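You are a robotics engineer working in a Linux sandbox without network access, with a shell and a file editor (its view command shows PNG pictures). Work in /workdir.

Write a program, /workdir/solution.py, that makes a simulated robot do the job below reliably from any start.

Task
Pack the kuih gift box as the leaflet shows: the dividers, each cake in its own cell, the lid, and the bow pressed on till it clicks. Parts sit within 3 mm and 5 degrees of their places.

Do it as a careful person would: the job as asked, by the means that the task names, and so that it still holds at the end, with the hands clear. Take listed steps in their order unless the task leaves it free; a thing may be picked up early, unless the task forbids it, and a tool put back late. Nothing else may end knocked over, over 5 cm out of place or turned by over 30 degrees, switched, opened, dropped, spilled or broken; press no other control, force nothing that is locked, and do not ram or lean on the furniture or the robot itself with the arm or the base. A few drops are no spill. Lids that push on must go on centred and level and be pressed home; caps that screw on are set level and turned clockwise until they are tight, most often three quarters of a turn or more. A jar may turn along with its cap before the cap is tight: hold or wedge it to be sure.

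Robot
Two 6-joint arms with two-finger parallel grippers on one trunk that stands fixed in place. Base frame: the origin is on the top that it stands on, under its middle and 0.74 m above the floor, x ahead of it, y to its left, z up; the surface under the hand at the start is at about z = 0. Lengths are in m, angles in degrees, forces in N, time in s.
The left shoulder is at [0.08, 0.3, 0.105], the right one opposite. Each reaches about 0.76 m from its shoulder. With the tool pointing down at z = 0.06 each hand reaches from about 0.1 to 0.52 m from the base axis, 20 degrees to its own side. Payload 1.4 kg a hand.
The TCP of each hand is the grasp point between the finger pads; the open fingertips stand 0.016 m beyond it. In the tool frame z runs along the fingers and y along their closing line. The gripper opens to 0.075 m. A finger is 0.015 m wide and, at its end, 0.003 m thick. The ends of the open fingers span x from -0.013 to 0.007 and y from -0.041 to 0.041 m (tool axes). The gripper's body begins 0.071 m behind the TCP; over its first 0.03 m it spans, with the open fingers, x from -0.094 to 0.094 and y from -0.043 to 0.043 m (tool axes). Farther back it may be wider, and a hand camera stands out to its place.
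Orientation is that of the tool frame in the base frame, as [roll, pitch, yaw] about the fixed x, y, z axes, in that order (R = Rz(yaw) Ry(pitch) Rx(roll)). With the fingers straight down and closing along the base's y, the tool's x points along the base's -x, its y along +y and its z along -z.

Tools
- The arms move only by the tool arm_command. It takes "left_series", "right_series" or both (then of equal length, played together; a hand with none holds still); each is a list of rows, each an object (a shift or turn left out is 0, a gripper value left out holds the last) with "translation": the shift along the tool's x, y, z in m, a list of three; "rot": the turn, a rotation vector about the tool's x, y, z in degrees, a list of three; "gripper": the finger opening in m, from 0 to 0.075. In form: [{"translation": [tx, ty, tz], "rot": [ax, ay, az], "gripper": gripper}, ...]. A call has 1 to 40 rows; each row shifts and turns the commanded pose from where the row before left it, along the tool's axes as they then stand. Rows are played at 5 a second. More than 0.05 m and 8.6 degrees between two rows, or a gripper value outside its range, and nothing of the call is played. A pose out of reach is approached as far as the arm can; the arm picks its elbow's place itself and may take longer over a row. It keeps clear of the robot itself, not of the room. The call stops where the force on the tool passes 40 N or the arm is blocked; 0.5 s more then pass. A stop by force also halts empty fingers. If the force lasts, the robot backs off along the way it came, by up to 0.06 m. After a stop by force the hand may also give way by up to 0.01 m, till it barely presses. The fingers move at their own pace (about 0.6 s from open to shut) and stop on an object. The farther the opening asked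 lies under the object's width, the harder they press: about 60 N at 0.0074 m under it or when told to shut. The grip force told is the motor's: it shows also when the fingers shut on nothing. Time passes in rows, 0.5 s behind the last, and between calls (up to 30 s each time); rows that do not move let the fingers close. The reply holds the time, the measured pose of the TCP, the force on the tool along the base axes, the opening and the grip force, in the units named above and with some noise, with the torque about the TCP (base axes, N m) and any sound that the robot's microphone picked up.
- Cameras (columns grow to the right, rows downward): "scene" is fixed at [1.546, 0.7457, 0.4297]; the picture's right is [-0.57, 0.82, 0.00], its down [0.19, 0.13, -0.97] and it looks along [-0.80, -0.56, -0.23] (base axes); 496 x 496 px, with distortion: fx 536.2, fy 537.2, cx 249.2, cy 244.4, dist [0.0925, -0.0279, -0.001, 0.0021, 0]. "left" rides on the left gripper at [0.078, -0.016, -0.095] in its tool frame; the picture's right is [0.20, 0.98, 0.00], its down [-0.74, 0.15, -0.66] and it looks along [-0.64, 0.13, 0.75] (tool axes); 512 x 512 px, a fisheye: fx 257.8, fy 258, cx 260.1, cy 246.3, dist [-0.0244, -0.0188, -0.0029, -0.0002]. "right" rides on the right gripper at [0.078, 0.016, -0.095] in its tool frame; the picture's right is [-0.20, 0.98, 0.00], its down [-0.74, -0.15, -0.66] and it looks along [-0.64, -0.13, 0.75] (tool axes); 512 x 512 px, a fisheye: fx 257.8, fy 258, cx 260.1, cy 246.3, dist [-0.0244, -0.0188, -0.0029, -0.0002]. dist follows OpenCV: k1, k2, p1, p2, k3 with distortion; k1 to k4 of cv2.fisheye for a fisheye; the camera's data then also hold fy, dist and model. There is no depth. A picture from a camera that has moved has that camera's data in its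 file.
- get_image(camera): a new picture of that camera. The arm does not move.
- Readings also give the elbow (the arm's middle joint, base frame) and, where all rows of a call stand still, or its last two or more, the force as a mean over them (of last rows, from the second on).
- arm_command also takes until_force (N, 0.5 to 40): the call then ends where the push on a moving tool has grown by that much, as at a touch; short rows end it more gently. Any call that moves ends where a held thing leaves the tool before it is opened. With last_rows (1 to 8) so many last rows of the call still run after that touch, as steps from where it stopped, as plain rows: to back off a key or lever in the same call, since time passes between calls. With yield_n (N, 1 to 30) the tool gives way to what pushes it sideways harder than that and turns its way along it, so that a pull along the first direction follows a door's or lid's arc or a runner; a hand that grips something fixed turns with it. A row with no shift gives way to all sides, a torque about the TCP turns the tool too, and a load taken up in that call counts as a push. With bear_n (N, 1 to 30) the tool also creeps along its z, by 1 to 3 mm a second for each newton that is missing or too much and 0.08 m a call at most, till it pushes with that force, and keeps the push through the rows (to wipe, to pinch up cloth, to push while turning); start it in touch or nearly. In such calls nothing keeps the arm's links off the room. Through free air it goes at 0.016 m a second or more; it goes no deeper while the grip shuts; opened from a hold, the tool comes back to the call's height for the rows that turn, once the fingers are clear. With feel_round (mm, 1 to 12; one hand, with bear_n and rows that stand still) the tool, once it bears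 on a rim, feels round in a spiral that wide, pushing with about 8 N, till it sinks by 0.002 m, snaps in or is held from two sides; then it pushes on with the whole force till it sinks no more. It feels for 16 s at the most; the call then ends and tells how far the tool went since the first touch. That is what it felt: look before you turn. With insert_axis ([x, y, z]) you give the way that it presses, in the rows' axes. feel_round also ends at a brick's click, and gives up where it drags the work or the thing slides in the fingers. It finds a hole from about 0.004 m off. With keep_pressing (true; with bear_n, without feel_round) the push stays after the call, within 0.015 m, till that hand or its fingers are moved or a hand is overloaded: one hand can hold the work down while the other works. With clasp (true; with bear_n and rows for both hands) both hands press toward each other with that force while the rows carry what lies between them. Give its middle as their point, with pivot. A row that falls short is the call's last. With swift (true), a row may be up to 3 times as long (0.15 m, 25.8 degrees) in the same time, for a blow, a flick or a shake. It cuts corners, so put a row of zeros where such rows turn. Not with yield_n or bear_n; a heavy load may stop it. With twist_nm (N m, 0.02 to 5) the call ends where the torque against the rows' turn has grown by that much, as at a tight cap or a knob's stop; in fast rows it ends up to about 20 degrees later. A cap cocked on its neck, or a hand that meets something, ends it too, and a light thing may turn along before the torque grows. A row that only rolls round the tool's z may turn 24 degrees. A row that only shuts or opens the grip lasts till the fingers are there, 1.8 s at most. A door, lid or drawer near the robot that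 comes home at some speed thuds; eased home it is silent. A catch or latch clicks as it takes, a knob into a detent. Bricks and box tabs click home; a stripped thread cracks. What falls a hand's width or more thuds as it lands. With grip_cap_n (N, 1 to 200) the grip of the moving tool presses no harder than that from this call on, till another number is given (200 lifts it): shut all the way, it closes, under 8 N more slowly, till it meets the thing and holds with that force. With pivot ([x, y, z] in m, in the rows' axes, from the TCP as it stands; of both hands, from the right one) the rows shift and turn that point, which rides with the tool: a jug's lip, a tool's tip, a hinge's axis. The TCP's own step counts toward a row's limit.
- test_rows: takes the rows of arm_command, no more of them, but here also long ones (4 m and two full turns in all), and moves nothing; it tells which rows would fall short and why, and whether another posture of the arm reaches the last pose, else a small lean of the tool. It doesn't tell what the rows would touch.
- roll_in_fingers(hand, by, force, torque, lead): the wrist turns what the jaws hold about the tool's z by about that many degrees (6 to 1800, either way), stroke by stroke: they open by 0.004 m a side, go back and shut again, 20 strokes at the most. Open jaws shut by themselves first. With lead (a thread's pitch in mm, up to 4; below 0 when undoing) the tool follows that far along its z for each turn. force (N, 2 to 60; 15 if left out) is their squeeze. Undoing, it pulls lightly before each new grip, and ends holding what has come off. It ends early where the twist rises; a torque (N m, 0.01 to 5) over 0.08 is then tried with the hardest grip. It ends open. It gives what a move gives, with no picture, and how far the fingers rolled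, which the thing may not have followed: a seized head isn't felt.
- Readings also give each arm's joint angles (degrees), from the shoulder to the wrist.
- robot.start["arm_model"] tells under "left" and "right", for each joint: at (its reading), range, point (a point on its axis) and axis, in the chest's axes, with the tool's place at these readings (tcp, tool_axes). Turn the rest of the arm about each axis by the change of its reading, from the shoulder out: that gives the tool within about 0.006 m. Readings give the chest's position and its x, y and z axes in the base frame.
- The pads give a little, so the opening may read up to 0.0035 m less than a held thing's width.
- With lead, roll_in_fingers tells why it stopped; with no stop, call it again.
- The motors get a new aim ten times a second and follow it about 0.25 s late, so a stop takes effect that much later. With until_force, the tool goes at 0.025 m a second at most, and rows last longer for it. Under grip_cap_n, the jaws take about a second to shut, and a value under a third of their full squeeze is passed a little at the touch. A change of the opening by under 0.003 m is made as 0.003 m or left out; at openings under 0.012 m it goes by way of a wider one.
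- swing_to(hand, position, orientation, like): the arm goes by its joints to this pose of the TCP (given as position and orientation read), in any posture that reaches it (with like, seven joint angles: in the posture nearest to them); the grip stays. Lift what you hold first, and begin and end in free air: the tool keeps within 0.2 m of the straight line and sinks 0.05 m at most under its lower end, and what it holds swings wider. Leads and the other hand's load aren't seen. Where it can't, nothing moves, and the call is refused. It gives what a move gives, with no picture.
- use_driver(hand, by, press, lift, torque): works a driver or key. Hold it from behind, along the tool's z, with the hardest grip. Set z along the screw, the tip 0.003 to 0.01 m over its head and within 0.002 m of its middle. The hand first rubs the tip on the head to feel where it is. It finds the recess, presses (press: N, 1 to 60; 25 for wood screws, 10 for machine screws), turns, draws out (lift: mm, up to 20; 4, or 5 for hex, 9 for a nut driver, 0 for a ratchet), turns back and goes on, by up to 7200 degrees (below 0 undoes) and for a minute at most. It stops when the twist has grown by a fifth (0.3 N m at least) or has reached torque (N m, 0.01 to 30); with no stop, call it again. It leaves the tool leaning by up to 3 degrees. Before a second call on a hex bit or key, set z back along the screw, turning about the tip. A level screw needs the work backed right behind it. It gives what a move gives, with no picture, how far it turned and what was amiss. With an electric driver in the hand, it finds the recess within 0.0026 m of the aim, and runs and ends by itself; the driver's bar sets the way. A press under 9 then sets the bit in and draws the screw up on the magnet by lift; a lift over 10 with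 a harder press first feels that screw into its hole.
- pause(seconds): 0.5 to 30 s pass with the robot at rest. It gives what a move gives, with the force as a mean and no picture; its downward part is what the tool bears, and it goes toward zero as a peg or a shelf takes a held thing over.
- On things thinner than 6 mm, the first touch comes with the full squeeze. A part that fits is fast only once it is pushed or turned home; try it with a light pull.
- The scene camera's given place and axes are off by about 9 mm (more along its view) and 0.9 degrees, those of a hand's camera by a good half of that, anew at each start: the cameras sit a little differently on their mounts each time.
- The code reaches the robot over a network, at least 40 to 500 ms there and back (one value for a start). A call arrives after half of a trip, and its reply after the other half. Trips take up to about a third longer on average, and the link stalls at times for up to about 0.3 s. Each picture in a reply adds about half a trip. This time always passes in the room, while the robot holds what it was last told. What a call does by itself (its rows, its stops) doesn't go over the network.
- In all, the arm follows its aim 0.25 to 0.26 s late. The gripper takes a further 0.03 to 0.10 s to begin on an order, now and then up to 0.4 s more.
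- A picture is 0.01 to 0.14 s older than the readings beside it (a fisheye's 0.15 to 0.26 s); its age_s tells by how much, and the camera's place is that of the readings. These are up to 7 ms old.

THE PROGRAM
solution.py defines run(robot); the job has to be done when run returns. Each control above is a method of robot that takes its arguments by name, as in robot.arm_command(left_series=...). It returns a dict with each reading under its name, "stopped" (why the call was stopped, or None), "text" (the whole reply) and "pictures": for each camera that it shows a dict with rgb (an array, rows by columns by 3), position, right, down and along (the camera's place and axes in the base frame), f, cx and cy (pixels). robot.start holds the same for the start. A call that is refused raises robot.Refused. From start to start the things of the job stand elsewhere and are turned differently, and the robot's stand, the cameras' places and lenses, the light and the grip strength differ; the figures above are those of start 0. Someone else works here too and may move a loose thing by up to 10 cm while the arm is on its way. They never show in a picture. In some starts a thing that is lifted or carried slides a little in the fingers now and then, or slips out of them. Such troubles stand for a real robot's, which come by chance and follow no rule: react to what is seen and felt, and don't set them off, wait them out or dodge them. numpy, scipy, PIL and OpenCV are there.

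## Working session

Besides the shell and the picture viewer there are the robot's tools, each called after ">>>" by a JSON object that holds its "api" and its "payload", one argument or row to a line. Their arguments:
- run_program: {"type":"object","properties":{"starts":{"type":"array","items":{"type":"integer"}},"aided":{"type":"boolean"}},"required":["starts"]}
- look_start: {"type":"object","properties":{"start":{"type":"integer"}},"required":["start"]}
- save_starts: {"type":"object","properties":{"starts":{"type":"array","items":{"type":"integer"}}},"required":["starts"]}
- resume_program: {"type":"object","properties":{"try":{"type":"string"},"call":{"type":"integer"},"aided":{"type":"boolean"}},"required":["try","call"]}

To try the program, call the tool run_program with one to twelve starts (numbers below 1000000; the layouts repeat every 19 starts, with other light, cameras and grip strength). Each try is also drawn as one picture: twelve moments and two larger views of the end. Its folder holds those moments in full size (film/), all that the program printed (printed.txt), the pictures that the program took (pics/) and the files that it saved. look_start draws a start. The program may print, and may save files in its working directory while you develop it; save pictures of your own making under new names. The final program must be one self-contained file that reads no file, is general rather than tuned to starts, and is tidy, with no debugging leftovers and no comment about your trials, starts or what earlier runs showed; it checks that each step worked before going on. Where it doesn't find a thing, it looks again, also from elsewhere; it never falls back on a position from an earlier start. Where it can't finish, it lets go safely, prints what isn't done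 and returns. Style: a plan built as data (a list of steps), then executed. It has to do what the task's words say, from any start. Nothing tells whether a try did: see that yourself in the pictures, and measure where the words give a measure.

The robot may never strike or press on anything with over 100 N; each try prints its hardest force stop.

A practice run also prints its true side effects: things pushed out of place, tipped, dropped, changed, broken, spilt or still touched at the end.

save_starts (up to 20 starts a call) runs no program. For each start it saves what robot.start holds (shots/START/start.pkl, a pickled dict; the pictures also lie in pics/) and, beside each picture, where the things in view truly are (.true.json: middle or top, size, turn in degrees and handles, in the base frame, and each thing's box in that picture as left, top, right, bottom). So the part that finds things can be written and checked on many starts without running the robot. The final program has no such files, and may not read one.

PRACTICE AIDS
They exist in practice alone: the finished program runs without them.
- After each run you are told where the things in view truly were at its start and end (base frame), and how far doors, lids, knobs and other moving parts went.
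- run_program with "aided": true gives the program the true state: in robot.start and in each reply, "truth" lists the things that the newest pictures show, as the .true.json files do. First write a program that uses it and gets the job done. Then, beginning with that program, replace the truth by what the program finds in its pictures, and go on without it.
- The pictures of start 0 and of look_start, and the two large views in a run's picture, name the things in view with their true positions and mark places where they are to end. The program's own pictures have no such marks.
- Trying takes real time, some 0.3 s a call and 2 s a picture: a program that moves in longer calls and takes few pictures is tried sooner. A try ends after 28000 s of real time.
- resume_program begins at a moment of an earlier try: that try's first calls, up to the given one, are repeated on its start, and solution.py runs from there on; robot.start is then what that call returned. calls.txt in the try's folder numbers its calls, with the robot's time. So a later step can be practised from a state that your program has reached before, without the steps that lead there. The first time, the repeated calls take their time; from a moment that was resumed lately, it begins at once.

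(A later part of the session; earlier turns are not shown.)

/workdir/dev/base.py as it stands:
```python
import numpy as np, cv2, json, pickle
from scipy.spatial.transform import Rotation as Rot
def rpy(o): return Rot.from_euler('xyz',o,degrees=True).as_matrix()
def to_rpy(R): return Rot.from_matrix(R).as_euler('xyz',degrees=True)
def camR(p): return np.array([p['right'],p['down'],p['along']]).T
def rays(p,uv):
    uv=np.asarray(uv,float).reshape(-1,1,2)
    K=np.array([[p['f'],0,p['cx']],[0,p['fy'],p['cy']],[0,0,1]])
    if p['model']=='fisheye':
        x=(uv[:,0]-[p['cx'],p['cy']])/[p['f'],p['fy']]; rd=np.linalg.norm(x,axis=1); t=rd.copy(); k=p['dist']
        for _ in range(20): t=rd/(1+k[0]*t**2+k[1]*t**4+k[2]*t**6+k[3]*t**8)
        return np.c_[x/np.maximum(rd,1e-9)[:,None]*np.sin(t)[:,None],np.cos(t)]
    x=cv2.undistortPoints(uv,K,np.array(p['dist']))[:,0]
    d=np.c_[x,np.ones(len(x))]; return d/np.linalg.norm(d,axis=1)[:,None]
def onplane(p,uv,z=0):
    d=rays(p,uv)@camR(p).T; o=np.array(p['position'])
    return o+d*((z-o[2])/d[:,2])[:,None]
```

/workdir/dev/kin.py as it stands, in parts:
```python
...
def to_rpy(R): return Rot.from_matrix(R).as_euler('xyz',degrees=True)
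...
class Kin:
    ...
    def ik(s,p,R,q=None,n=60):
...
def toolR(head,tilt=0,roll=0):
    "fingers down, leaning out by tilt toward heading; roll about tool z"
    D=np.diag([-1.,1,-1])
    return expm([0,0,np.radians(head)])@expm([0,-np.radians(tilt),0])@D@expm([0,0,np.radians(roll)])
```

>>> {"api": "run_program", "payload": {
  "starts": [0],
  "aided": true
}}

```text
start 0: the program ran to its end; ended at 15 s after 28 calls; force stops 0; side effects: none; picture: runs/004_start0/film.png
truly, at the start (base frame, m): gift box middle [0.498, -0.01, 0.019], turned 57.0 degrees; yellow divider middle [0.761, 0.117, 0.017], turned 171.0 degrees; yellow divider middle [0.756, 0.085, 0.017], turned 171.0 degrees; white divider middle [0.751, 0.054, 0.017], turned 171.0 degrees; white divider middle [0.747, 0.022, 0.017], turned 171.0 degrees; yellow tapioca cake middle [0.202, 0.043, 0.018], turned 179.0 degrees; pink layer cake middle [0.263, 0.113, 0.018], turned -174.0 degrees; blue rice cake middle [0.136, 0.038, 0.018], turned -178.0 degrees; green rice cake middle [0.268, 0.048, 0.018], turned -171.0 degrees; red bean cake middle [0.131, 0.104, 0.017], turned -175.0 degrees; green rice cake middle [0.272, -0.018, 0.018], turned -179.0 degrees; blue rice cake middle [0.141, -0.028, 0.018], turned -172.0 degrees; pink layer cake middle [0.197, 0.109, 0.018], turned -176.0 degrees; yellow tapioca cake middle [0.207, -0.023, 0.018], turned -180.0 degrees; clear lid middle [0.78, -0.131, 0.016], turned -177.0 degrees; ribbon bow middle [0.137, -0.168, 0.018], turned -165.0 degrees
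truly, at the end (base frame, m): gift box middle [0.498, -0.01, 0.019], turned 57.0 degrees; yellow divider middle [0.761, 0.117, 0.017], turned 171.0 degrees; yellow divider middle [0.756, 0.085, 0.017], turned 171.0 degrees; white divider middle [0.751, 0.054, 0.017], turned 171.0 degrees; white divider middle [0.747, 0.022, 0.017], turned 171.0 degrees; yellow tapioca cake middle [0.202, 0.043, 0.018], turned 179.0 degrees; pink layer cake middle [0.263, 0.113, 0.018], turned -174.0 degrees; blue rice cake middle [0.136, 0.038, 0.018], turned -178.0 degrees; green rice cake middle [0.268, 0.048, 0.018], turned -171.0 degrees; red bean cake middle [0.131, 0.104, 0.017], turned -175.0 degrees; green rice cake middle [0.272, -0.018, 0.018], turned -179.0 degrees; blue rice cake middle [0.141, -0.028, 0.018], turned -172.0 degrees; pink layer cake middle [0.197, 0.109, 0.018], turned -176.0 degrees; yellow tapioca cake middle [0.207, -0.023, 0.018], turned -180.0 degrees; clear lid middle [0.78, -0.131, 0.016], turned -177.0 degrees; ribbon bow middle [0.137, -0.168, 0.018], turned -165.0 degrees
allow a turn about the tool's z of: [10.0, -130.0]
chest position: [-0.0001, 0.0002, 0.105]
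chest axes: [[1.0, 0.0, 0.0], [0.0, 1.0, 0.0], [0.0, 0.0, 1.0]] dict_keys([])
time: 12.5
left_position: [0.22, 0.0525, 0.1173]
left_orientation: [-179.5, -0.8, 119.8]
left_ft_force: [-0.2, -0.1, -1.2]
left_mean force: [0.8, 0.21, -0.71]
left_torque: [0.02, 0.04, -0.05]
left_width: 0.0749
left_grip_force: 0.1
left_joint angles: [57.3, 15.4, 0.0, 89.0, 76.4, 89.5, -2.9]
left_elbow: [0.1091, 0.224, 0.36]
right_position: [0.1402, -0.1397, 0.1014]
right_orientation: [179.9, 0.2, -120.6]
right_ft_force: [-0.1, -1.0, 0.5]
right_mean force: [-0.26, 0.03, 0.7]
right_torque: [0.01, 0.02, -0.06]
right_width: 0.0749
right_grip_force: 0.1
right_joint angles: [62.5, -10.7, 0.0, 119.6, 70.9, 89.9, 3.1]
right_elbow: [0.047, -0.3259, 0.3639]
right joints allow a turn about the tool's z of: [10.0, -130.0]
chest position: [-0.0001, 0.0002, 0.105]
chest axes: [[1.0, 0.0, 0.0], [0.0, 1.0, 0.0], [0.0, 0.0, 1.0]]
time: 13.5
left_position: [0.22, 0.0524, 0.1173]
left_orientation: [-179.5, -0.8, 119.8]
left_ft_force: [0.7, 0.9, -0.9]
left_torque: [0.01, 0.07, -0.04]
left_width: 0.0749
left_grip_force: 0.1
left_joint angles: [57.3, 15.4, 0.0, 89.0, 76.4, 89.5, -2.9]
left_elbow: [0.1091, 0.224, 0.36]
right_position: [0.1393, -0.1415, 0.118]
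right_orientation: [-180.0, -0.5, -120.3]
right_ft_force: [-0.8, 0.3, -3.8]
right_torque: [0.07, -0.03, -0.02]
right_width: 0.0301
right_grip_force: 0.1
right_joint angles: [62.7, -10.7, 0.0, 116.0, 75.2, 90.0, 2.9]
right_elbow: [0.047, -0.3259, 0.3639]
right joints allow a turn about the tool's z of: [10.0, -130.0]
chest position: [-0.0001, 0.0002, 0.105]
chest axes: [[1.0, 0.0, 0.0], [0.0, 1.0, 0.0], [0.0, 0.0, 1.0]]
time: 15.0
left_position: [0.2199, 0.0523, 0.1174]
left_orientation: [-179.5, -0.8, 119.8]
left_ft_force: [1.1, 0.5, -0.2]
left_torque: [-0.02, 0.05, -0.04]
left_width: 0.0749
left_grip_force: 0.0
left_joint angles: [57.3, 15.4, 0.0, 89.0, 76.4, 89.5, -2.9]
left_elbow: [0.1091, 0.224, 0.36]
right_position: [0.1391, -0.1401, 0.1012]
right_orientation: [180.0, 0.0, -120.2]
right_ft_force: [0.8, -0.8, 1.7]
right_torque: [-0.01, 0.02, 0.02]
right_width: 0.0
right_grip_force: 44.0
right_joint angles: [62.9, -10.7, 0.0, 119.7, 71.0, 90.0, 3.1]
right_elbow: [0.047, -0.3259, 0.3639]
right joints allow a turn about the tool's z of: [10.0, -130.0]
chest position: [-0.0001, 0.0002, 0.105]
chest axes: [[1.0, 0.0, 0.0], [0.0, 1.0, 0.0], [0.0, 0.0, 1.0]]
```

```bash
cd /workdir/runs/004_start0; ls . pics; grep -E "^(---|REF|cmd|dict_keys)" printed.txt | cut -c1-400; cat calls.txt | cut -c1-200; grep -A8 "^dict_keys" printed.txt | head -30|cut -c1-300
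```

```text
.:
calls.txt
film
film.png
log.pkl
pics
printed.txt
solution.py

pics:
000_left.json
000_left.png
000_right.json
000_right.png
000_scene.json
000_scene.png
010_left.json
010_left.png
013_left.json
013_left.png
018_left.json
018_left.png
023_right.json
023_right.png
--- right (0.2, -0.2, 0.2) 30 0 0 ik [34.4 -9.7 95.8 88.  90.   4.4] 0.0322
REF it found no way there; nothing moved
--- right (0.2, -0.45, 0.25) -30 0 0 ik [-44.    3.5  66.8  88.   90.  -14. ] 0.1196
REF it found no way there; nothing moved
--- left (0.4, 0.05, 0.2) -45 0 0 ik [37.1 55.5  2.  88.  90.  -7.9] 0.1196
REF it found no way there; nothing moved
--- left (0.42, -0.12, 0.15) -80 20 0 ik [ 48.6  62.4   8.6  88.   79.7 -29.8] 0.0521
REF it found no way there; nothing moved
--- left (0.42, -0.17, 0.15) -80 20 0 ik [ 51.8  64.3   8.4  88.   80.7 -26.6] 0.0914
REF it found no way there; nothing moved
--- left (0.42, 0.0, 0.15) -45 0 0 ik [40.2 63.7  2.  88.  90.  -4.8] 0.0853
REF it found no way there; nothing moved
--- left (0.48, 0.0, 0.12) -35 15 0 ik [35.5 67.1  2.  88.  90.1  0.5] 0.0202
REF it found no way there; nothing moved
--- left (0.62, 0.12, 0.12) -20 40 0 ik [17.5 49.9 40.8 49.3 88.4 -1.9] 0.0
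cmd [180.  40. 160.]
dict_keys(['stopped', 'text', 'taken', 'truth', 'pictures']) taken
--- left (0.66, 0.1, 0.08) -20 45 0 ik [18.2 58.1 37.4 39.5 88.7 -1.3] 0.0
cmd [180.  45. 160.]
dict_keys(['stopped', 'text', 'taken', 'truth', 'pictures']) taken
--- left (0.4, 0.2, 0.2) -20 0 0 ik [16.8 45.  14.1 88.  90.  -3.2] 0.1451
REF it found no way there; nothing moved
--- left (0.22, 0.05, 0.12) -60 0 0 ik [57.7 15.  88.7 76.3 90.  -2.3] 0.0
cmd [180.   0. 120.]
dict_keys(['stopped', 'text', 'taken', 'truth', 'pictures']) taken
--- left (0.3, 0.3, 0.2) 0 0 0 ik [-0.   4.9 82.  88.  90.  -0. ] 0.0281
REF it found no way there; nothing moved
--- right (0.14, -0.14, 0.1) 60 0 0 ik [ 62.8 -10.5 119.8  70.7  90.    2.8] 0.0
cmd [-180.    0. -120.]
dict_keys(['stopped', 'text', 'taken', 'truth', 'pictures']) taken
--- right (0.3, -0.1, 0.2) 30 0 0 ik [38.6 23.  58.3 88.  90.   8.6] 0.0591
REF it found no way there; nothing moved
--- right (0.62, -0.13, 0.12) 17 35 0 ik [16.9 71.7  2.  77.2 89.9 -0.1] 0.0042
REF it found no way there; nothing moved
--- right (0.7, -0.13, 0.1) 17 50 0 ik [14.5 63.9 24.9 41.  88.1 -1.6] 0.0027
REF it found no way there; nothing moved
1 1.7 s swing_to
2 2.8 s pause
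3 2.9 s get_image
4 3.8 s swing_to
5 4.8 s pause
6 4.9 s get_image
7 6.4 s swing_to
8 7.4 s pause
9 7.5 s get_image
10 9.2 s swing_to
11 10.3 s pause
12 10.3 s get_image
13 11.6 s arm_command
14 12.5 s arm_command
15 13.5 s arm_command
16 15.0 s arm_command
dict_keys(['stopped', 'text', 'taken', 'truth', 'pictures']) taken
--- left (0.66, 0.1, 0.08) -20 45 0 ik [18.2 58.1 37.4 39.5 88.7 -1.3] 0.0
cmd [180.  45. 160.]
time: 3.8
left_position: [0.6587, 0.1029, 0.0786]
left_orientation: [180.0, 44.7, 160.1]
left_ft_force: [4.5, -0.9, 0.6]
left_torque: [0.01, 0.19, -0.06]
left_width: 0.0749
--
dict_keys(['stopped', 'text', 'taken', 'truth', 'pictures']) taken
--- left (0.4, 0.2, 0.2) -20 0 0 ik [16.8 45.  14.1 88.  90.  -3.2] 0.1451
REF it found no way there; nothing moved
--- left (0.22, 0.05, 0.12) -60 0 0 ik [57.7 15.  88.7 76.3 90.  -2.3] 0.0
cmd [180.   0. 120.]
time: 6.4
left_position: [0.2185, 0.053, 0.1145]
left_orientation: [-179.6, -1.3, 119.3]
left_ft_force: [1.4, -1.9, -0.4]
--
dict_keys(['stopped', 'text', 'taken', 'truth', 'pictures']) taken
--- left (0.3, 0.3, 0.2) 0 0 0 ik [-0.   4.9 82.  88.  90.  -0. ] 0.0281
REF it found no way there; nothing moved
--- right (0.14, -0.14, 0.1) 60 0 0 ik [ 62.8 -10.5 119.8  70.7  90.    2.8] 0.0
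cmd [-180.    0. -120.]
time: 9.2
left_position: [0.2201, 0.0527, 0.1172]
left_orientation: [-179.4, -0.8, 119.8]
left_ft_force: [1.7, -0.6, -0.2]
--
```

```bash
cd /workdir; cat > dev/mont.py <<'E'
import sys,cv2,numpy as np
def mont(files,out,cols=3,scale=1.0,crop=None,rot=False):
    ims=[]
    for f in files:
        im=cv2.imread(f) if isinstance(f,str) else f
        if crop: im=im[crop[1]:crop[3],crop[0]:crop[2]]
        if rot: im=im[::-1,::-1]
        im=cv2.resize(im,None,fx=scale,fy=scale,interpolation=cv2.INTER_CUBIC if scale>1 else cv2.INTER_AREA)
        if isinstance(f,str): cv2.putText(im,f.split('/')[-1][:-4],(3,14),0,.5,(255,255,0),1)
        ims.append(im)
    H=max(i.shape[0] for i in ims);W=max(i.shape[1] for i in ims)
    ims=[np.pad(i,((0,H-i.shape[0]),(0,W-i.shape[1]),(0,0))) for i in ims]
    cols=min(cols,len(ims))
    while len(ims)%cols: ims.append(ims[0]*0)
    cv2.imwrite(out,np.vstack([np.hstack(ims[i:i+cols]) for i in range(0,len(ims),cols)]))
if __name__=='__main__':
    import argparse
    a=argparse.ArgumentParser();a.add_argument('f',nargs='+');a.add_argument('-c',type=int,default=3);a.add_argument('-s',type=float,default=1);a.add_argument('-k',type=int,nargs=4);a.add_argument('-r',action='store_true');a.add_argument('-o',default='/workdir/dev/v.png')
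    a=a.parse_args();mont(a.f,a.o,a.c,a.s,a.k,a.r)
E
python3 dev/mont.py runs/004_start0/pics/0[12]*.png -c 2 -s 1.5
```

```text
(no output)
```

View /workdir/dev/v.png

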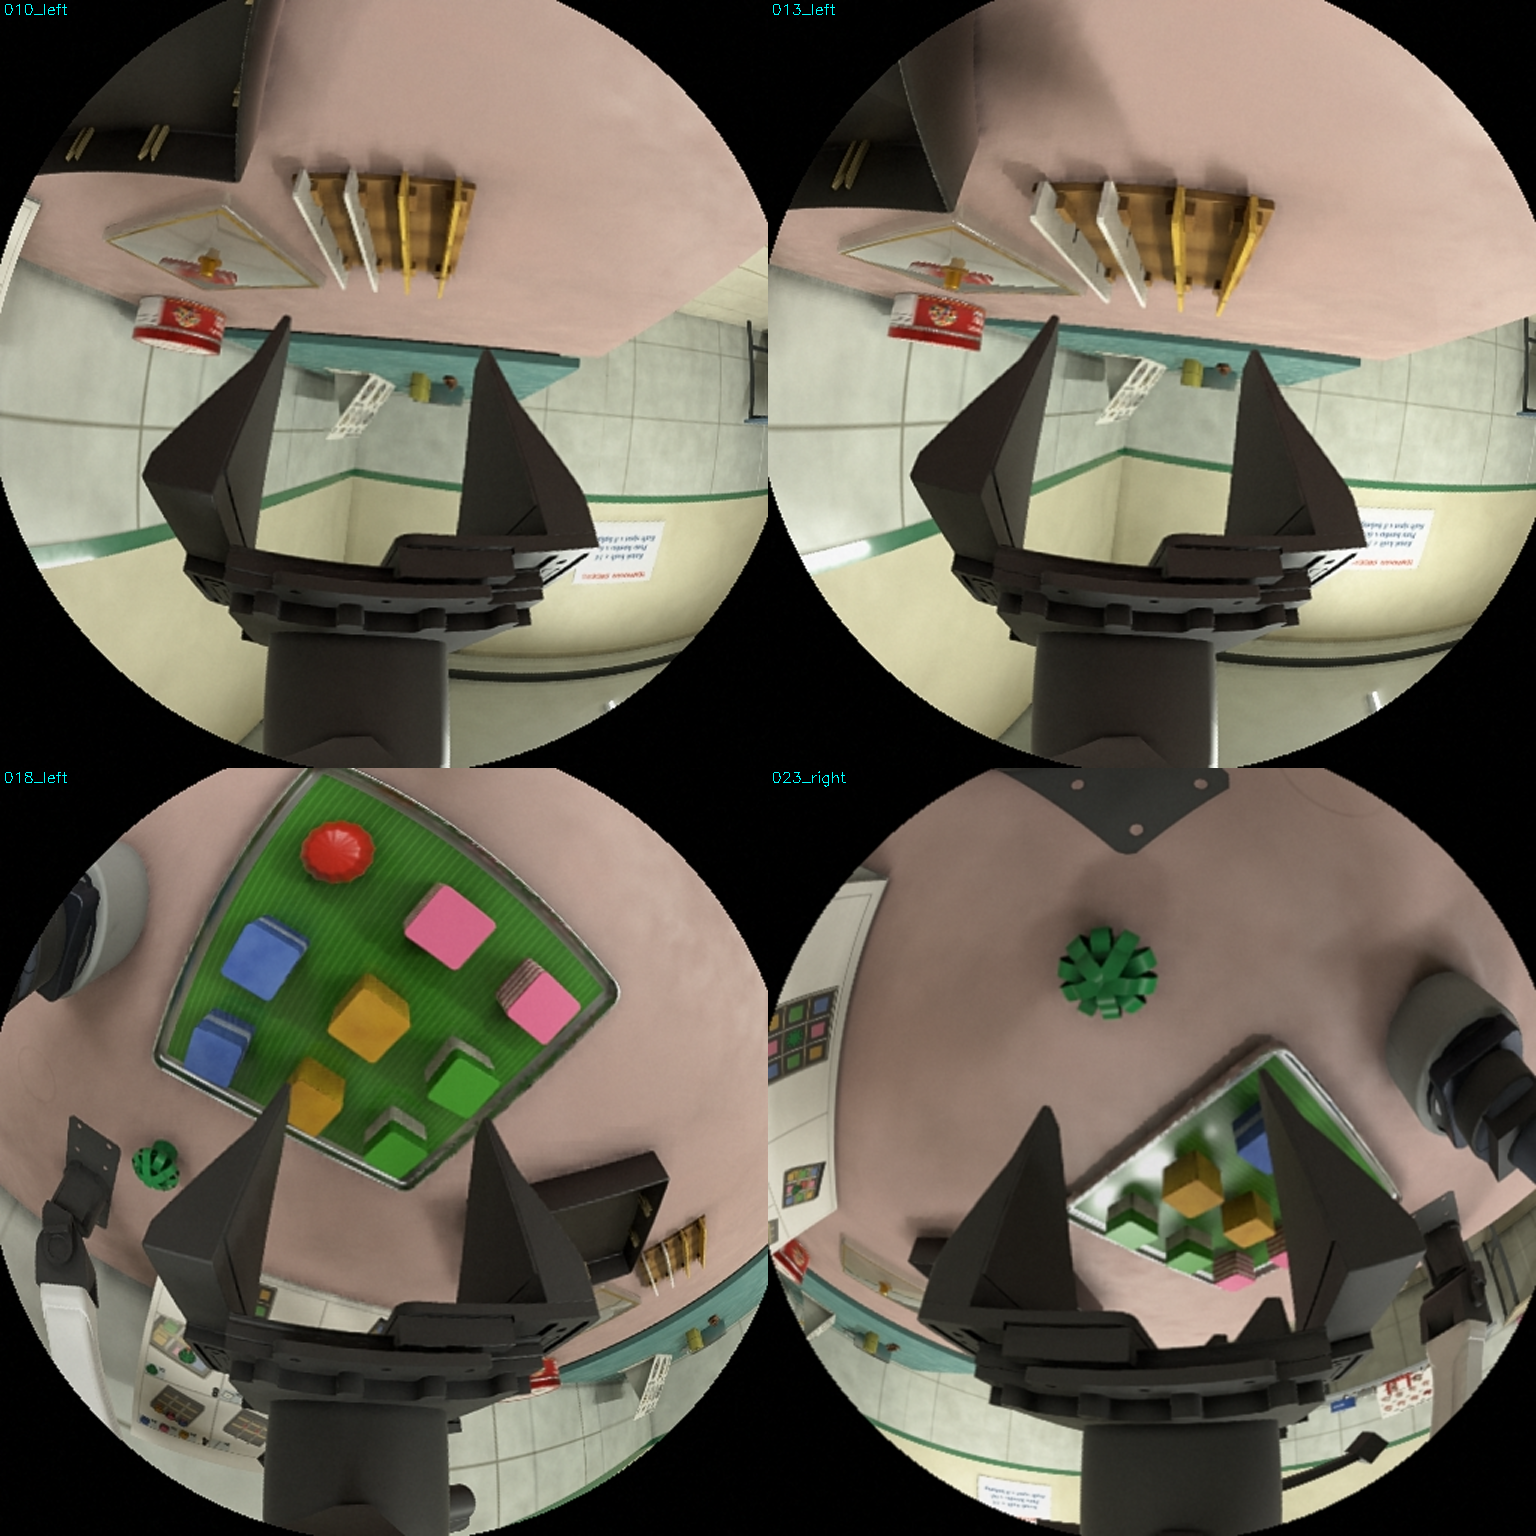

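```bash
cd /workdir; cat > solution.py <<'E'
import sys,os,pickle
sys.path.insert(0,'/workdir/dev')
from kin import *
def run(robot):
    st=robot.start; log=[]
    K={h:Kin(st,h) for h in('left','right')}
    def sw(h,p,head,tilt,roll=0,pic=True):
        for tilt in range(tilt,90,3):
            R=toolR(head,tilt,roll)
            q,e=K[h].ik(np.array(p,float),R)
            if e<1e-4 and q[2]>.2: break
        print('---',h,p,head,tilt,roll,'ik',np.degrees(q).round(1),round(e,4))
        try: r=robot.swing_to(hand=h,position=list(map(float,p)),orientation=list(map(float,to_rpy(R))))
        except robot.Refused as x: print('REF',x); return
        if pic:
            robot.pause(seconds=0.5)
            r=robot.get_image(camera=h); log.append(r)
    sw('right',(.14,-.14,.1),60,0,pic=False)
    sw('left',(.4,.05,.2),-45,0,0)
    sw('left',(.42,-.12,.2),-80,20,0)
    sw('left',(.5,-.2,.2),-85,40,0)
    sw('left',(.4,-.2,.2),-85,40,0)
    sw('left',(.33,-.2,.2),-85,40,0)
    sw('left',(.4,-.17,.1),-85,30,0)
    sw('left',(.5,-0.02,.14),-35,0,0)
    sw('left',(.48,0.0,.08),-35,15,0)
    sw('left',(.55,-0.04,.08),-35,15,0)
    sw('left',(.68,-0.02,.1),-30,40,0)
    sw('left',(.7,0.17,.07),-15,40,-70)
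    sw('left',(.4,0.2,.15),-20,0,0)
    sw('right',(.3,-.1,.15),30,0,0)
    sw('right',(.6,-.13,.1),17,35,0)
    sw('right',(.72,-.13,.07),17,50,0)
    robot.get_image(camera='scene')
    pickle.dump(log,open('log.pkl','wb'))
E
```

```text
(no output)
```

>>> {"api": "run_program", "payload": {
  "starts": [0]
}}

```text
start 0: the program ran to its end; ended at 35 s after 47 calls; force stops 0; side effects: none; picture: runs/005_start0/film.png
truly, at the start (base frame, m): gift box middle [0.498, -0.01, 0.019], turned 57.0 degrees; yellow divider middle [0.761, 0.117, 0.017], turned 171.0 degrees; yellow divider middle [0.756, 0.085, 0.017], turned 171.0 degrees; white divider middle [0.751, 0.054, 0.017], turned 171.0 degrees; white divider middle [0.747, 0.022, 0.017], turned 171.0 degrees; yellow tapioca cake middle [0.202, 0.043, 0.018], turned 179.0 degrees; pink layer cake middle [0.263, 0.113, 0.018], turned -174.0 degrees; blue rice cake middle [0.136, 0.038, 0.018], turned -178.0 degrees; green rice cake middle [0.268, 0.048, 0.018], turned -171.0 degrees; red bean cake middle [0.131, 0.104, 0.017], turned -175.0 degrees; green rice cake middle [0.272, -0.018, 0.018], turned -179.0 degrees; blue rice cake middle [0.141, -0.028, 0.018], turned -172.0 degrees; pink layer cake middle [0.197, 0.109, 0.018], turned -176.0 degrees; yellow tapioca cake middle [0.207, -0.023, 0.018], turned -180.0 degrees; clear lid middle [0.78, -0.131, 0.016], turned -177.0 degrees; ribbon bow middle [0.137, -0.168, 0.018], turned -165.0 degrees
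truly, at the end (base frame, m): gift box middle [0.498, -0.01, 0.019], turned 57.0 degrees; yellow divider middle [0.761, 0.117, 0.017], turned 171.0 degrees; yellow divider middle [0.756, 0.085, 0.017], turned 171.0 degrees; white divider middle [0.751, 0.054, 0.017], turned 171.0 degrees; white divider middle [0.747, 0.022, 0.017], turned 171.0 degrees; yellow tapioca cake middle [0.202, 0.043, 0.018], turned 179.0 degrees; pink layer cake middle [0.263, 0.113, 0.018], turned -174.0 degrees; blue rice cake middle [0.136, 0.038, 0.018], turned -178.0 degrees; green rice cake middle [0.268, 0.048, 0.018], turned -171.0 degrees; red bean cake middle [0.131, 0.104, 0.017], turned -175.0 degrees; green rice cake middle [0.272, -0.018, 0.018], turned -179.0 degrees; blue rice cake middle [0.141, -0.028, 0.018], turned -172.0 degrees; pink layer cake middle [0.197, 0.109, 0.018], turned -176.0 degrees; yellow tapioca cake middle [0.207, -0.023, 0.018], turned -180.0 degrees; clear lid middle [0.78, -0.131, 0.016], turned -177.0 degrees; ribbon bow middle [0.15, -0.233, 0.018], turned -166.0 degrees
--- right (0.14, -0.14, 0.1) 60 0 0 ik [ 62.8 -10.5 119.8  70.7  90.    2.8] 0.0
--- left (0.4, 0.05, 0.2) -45 18 0 ik [36.1 33.8 42.1 86.3 87.3 -8.5] 0.0
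--- left (0.42, -0.12, 0.2) -80 44 0 ik [ 44.3  51.7  18.5  71.7  66.1 -27.3] 0.0
--- left (0.5, -0.2, 0.2) -85 73 0 ik [ 39.7  60.5  23.5  29.5  47.2 -16.5] 0.0
--- left (0.4, -0.2, 0.2) -85 55 0 ik [ 49.7  52.4  24.6  53.6  61.7 -22.1] 0.0
--- left (0.33, -0.2, 0.2) -85 46 0 ik [ 57.5  47.7  28.   61.8  70.6 -19.9] 0.0
--- left (0.4, -0.17, 0.1) -85 39 0 ik [ 50.1  54.5  35.4  56.4  68.9 -28.4] 0.0
--- left (0.5, -0.02, 0.14) -35 30 0 ik [36.1 55.8 20.4 73.8 90.6  1. ] 0.0
--- left (0.48, 0.0, 0.08) -35 18 0 ik [35.5 57.7 28.5 75.8 90.2  0.5] 0.0
--- left (0.55, -0.04, 0.08) -35 36 0 ik [34.7 58.5 32.2 53.3 89.8 -0.2] 0.0
--- left (0.68, -0.02, 0.1) -30 61 0 ik [26.7 65.3 29.3 24.4 87.1 -1.6] 0.0
--- left (0.7, 0.17, 0.07) -15 43 -70 ik [ 6.6 62.8 34.  40.5 84.3 63.8] 0.0
--- left (0.4, 0.2, 0.15) -20 3 0 ik [16.7 26.7 65.3 85.  89.8 -3.3] 0.0
--- right (0.3, -0.1, 0.15) 30 0 0 ik [38.6 19.1 76.6 84.4 90.   8.6] 0.0
--- right (0.6, -0.13, 0.1) 17 35 0 ik [17.5 47.7 47.1 50.2 90.3  0.4] 0.0
--- right (0.72, -0.13, 0.07) 17 56 0 ik [13.9 63.1 37.  23.9 87.5 -1.7] 0.0
```

```bash
cd /workdir; ls runs/005_start0/pics/*.png; python3 dev/mont.py runs/005_start0/pics/0{06,09,12,15,18,21}_*.png -c 3 -s 1.2 -r
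```

```text
runs/005_start0/pics/000_left.png
runs/005_start0/pics/000_right.png
runs/005_start0/pics/000_scene.png
runs/005_start0/pics/004_left.png
runs/005_start0/pics/008_left.png
runs/005_start0/pics/011_left.png
runs/005_start0/pics/014_left.png
runs/005_start0/pics/018_left.png
runs/005_start0/pics/021_left.png
runs/005_start0/pics/025_left.png
runs/005_start0/pics/028_left.png
runs/005_start0/pics/031_left.png
runs/005_start0/pics/035_left.png
runs/005_start0/pics/038_left.png
runs/005_start0/pics/042_left.png
runs/005_start0/pics/045_right.png
runs/005_start0/pics/048_right.png
runs/005_start0/pics/052_right.png
runs/005_start0/pics/053_scene.png[ WARN:0@0.019] global loadsave.cpp:275 findDecoder imread_('runs/005_start0/pics/006_*.png'): can't open/read file: check file path/integrity
Traceback (most recent call last):
  File "/workdir/dev/mont.py", line 19, in <module>
    a=a.parse_args();mont(a.f,a.o,a.c,a.s,a.k,a.r)
                     ~~~~^^^^^^^^^^^^^^^^^^^^^^^^^
  File "/workdir/dev/mont.py", line 7, in mont
    if rot: im=im[::-1,::-1]
               ~~^^^^^^^^^^^
TypeError: 'NoneType' object is not subscriptable
```

```bash
cd /workdir; python3 dev/mont.py runs/005_start0/pics/0{04,08,11,14,18,21}_*.png -c 3 -s 1.2 -r
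```

```text
(no output)
```

View /workdir/dev/v.png

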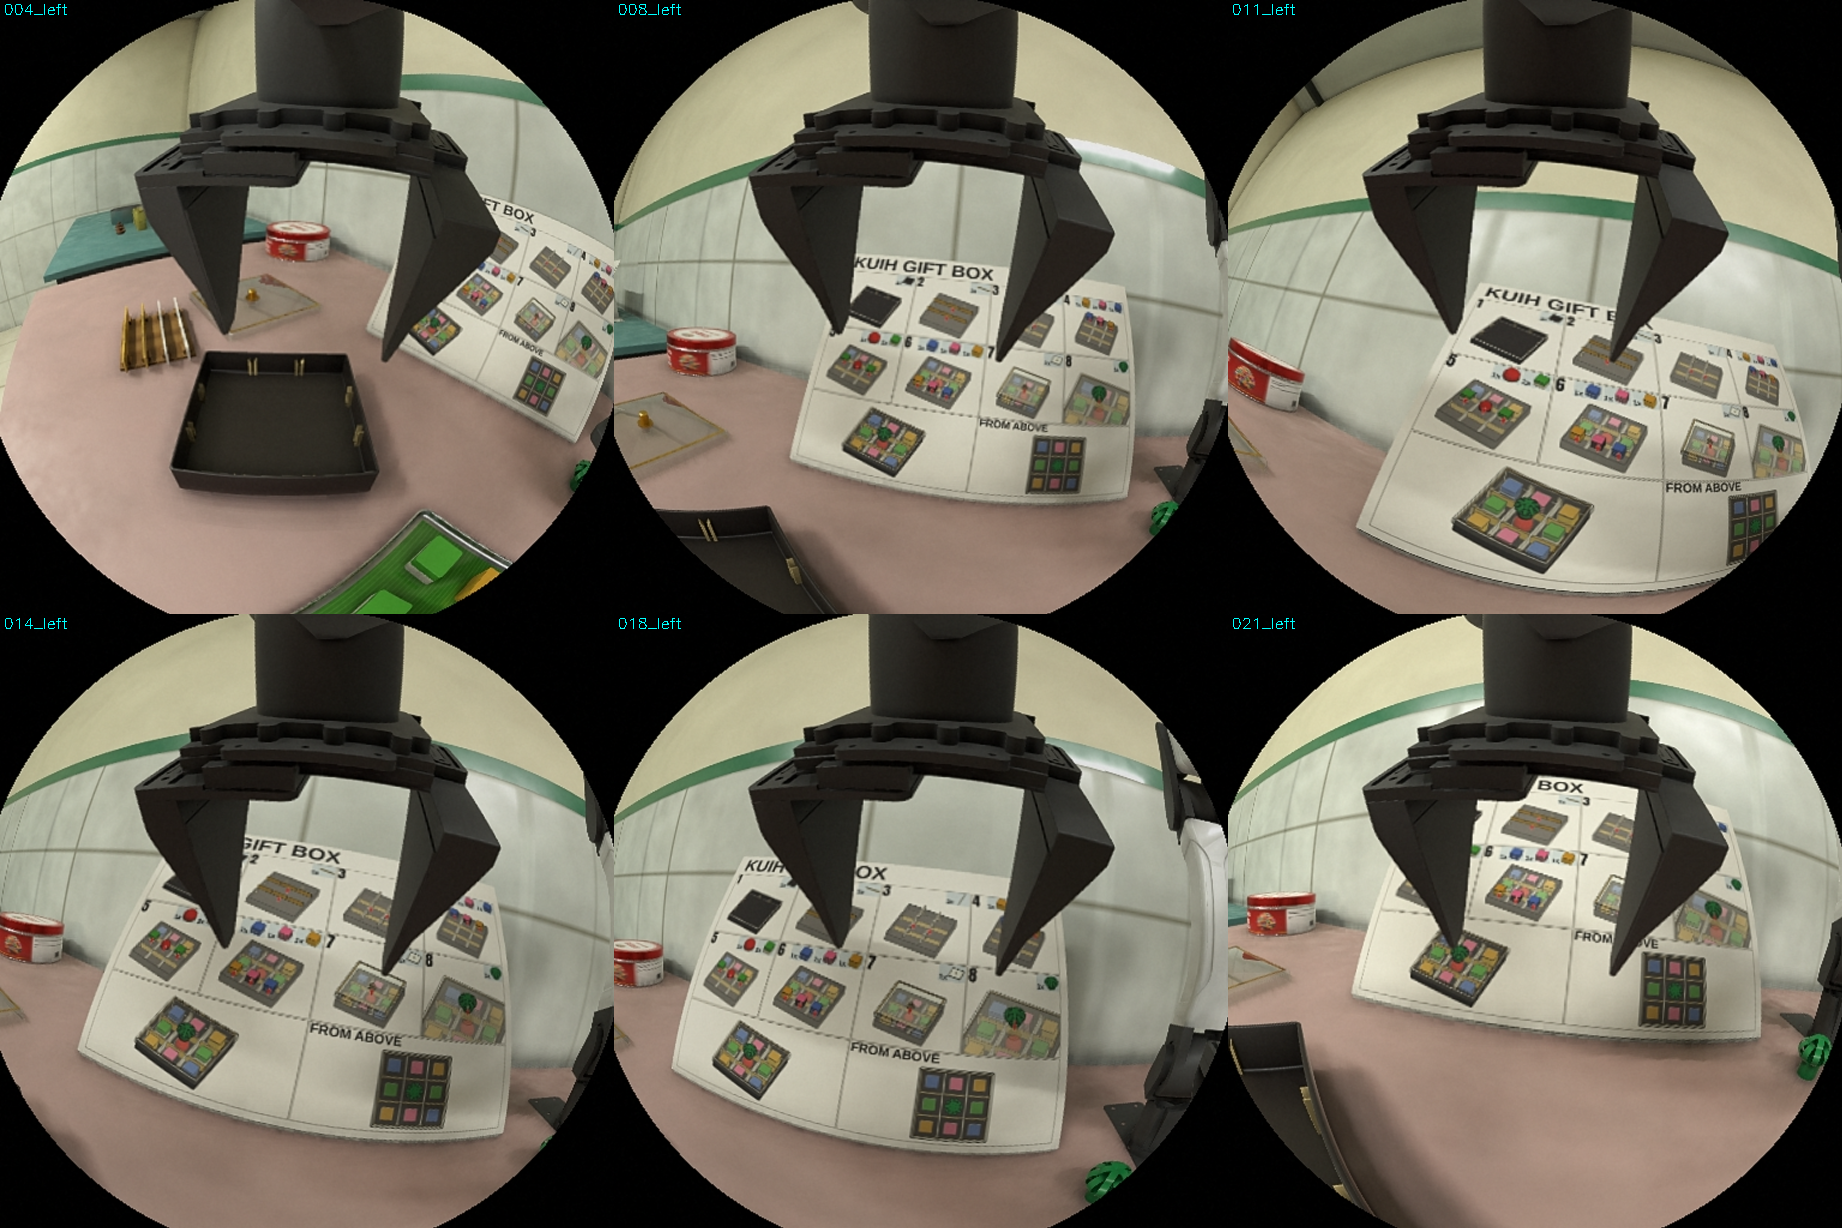

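```bash
cd /workdir; python3 dev/mont.py runs/005_start0/pics/0{25,28,31,35,38,52}_*.png -c 2 -s 1.8 -k 0 0 512 350 -r
cat >> dev/base.py <<'E'
def project(p,X):
    c=(np.asarray(X,float)-p['position'])@camR(p)
    k=p['dist']
    if p['model']=='fisheye':
        r=np.hypot(c[...,0],c[...,1]);t=np.arctan2(r,c[...,2]);s=t*(1+k[0]*t**2+k[1]*t**4+k[2]*t**6+k[3]*t**8)/np.maximum(r,1e-9)
        x,y=c[...,0]*s,c[...,1]*s
    else:
        a,b=c[...,0]/c[...,2],c[...,1]/c[...,2];r2=a*a+b*b;s=1+k[0]*r2+k[1]*r2**2
        x=a*s+2*k[2]*a*b+k[3]*(r2+2*a*a);y=b*s+k[2]*(r2+2*b*b)+2*k[3]*a*b
    return np.stack([x*p['f']+p['cx'],y*p['fy']+p['cy']],-1)
def load(f):
    p=json.load(open(f[:-4]+'.json'));p['rgb']=cv2.imread(f)[...,::-1].copy()
    for k in('position','right','down','along','dist'):p[k]=np.array(p[k])
    return p
def pinhole(p,uv,fov=40,n=700,up=(0,0,1)):
    d=camR(p)@rays(p,[uv])[0];r=np.cross(d,up);r/=np.linalg.norm(r);dn=np.cross(d,r)
    g=np.linspace(-1,1,n)*np.tan(np.radians(fov/2))
    X=p['position']+d+g[None,:,None]*r+g[:,None,None]*dn
    m=project(p,X).astype(np.float32)
    return cv2.remap(p['rgb'][...,::-1],m[...,0],m[...,1],cv2.INTER_CUBIC)
E
python3 - <<'E'
import sys; sys.path.insert(0,'/workdir/dev')
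from base import *
from mont import mont
a=load('/workdir/runs/005_start0/pics/011_left.png');b=load('/workdir/runs/005_start0/pics/018_left.png')
mont([pinhole(a,(512-290,512-370),75,900),pinhole(b,(512-265,512-330),70,900)],'/workdir/dev/z.png',2)
E
```

```text
(no output)
```

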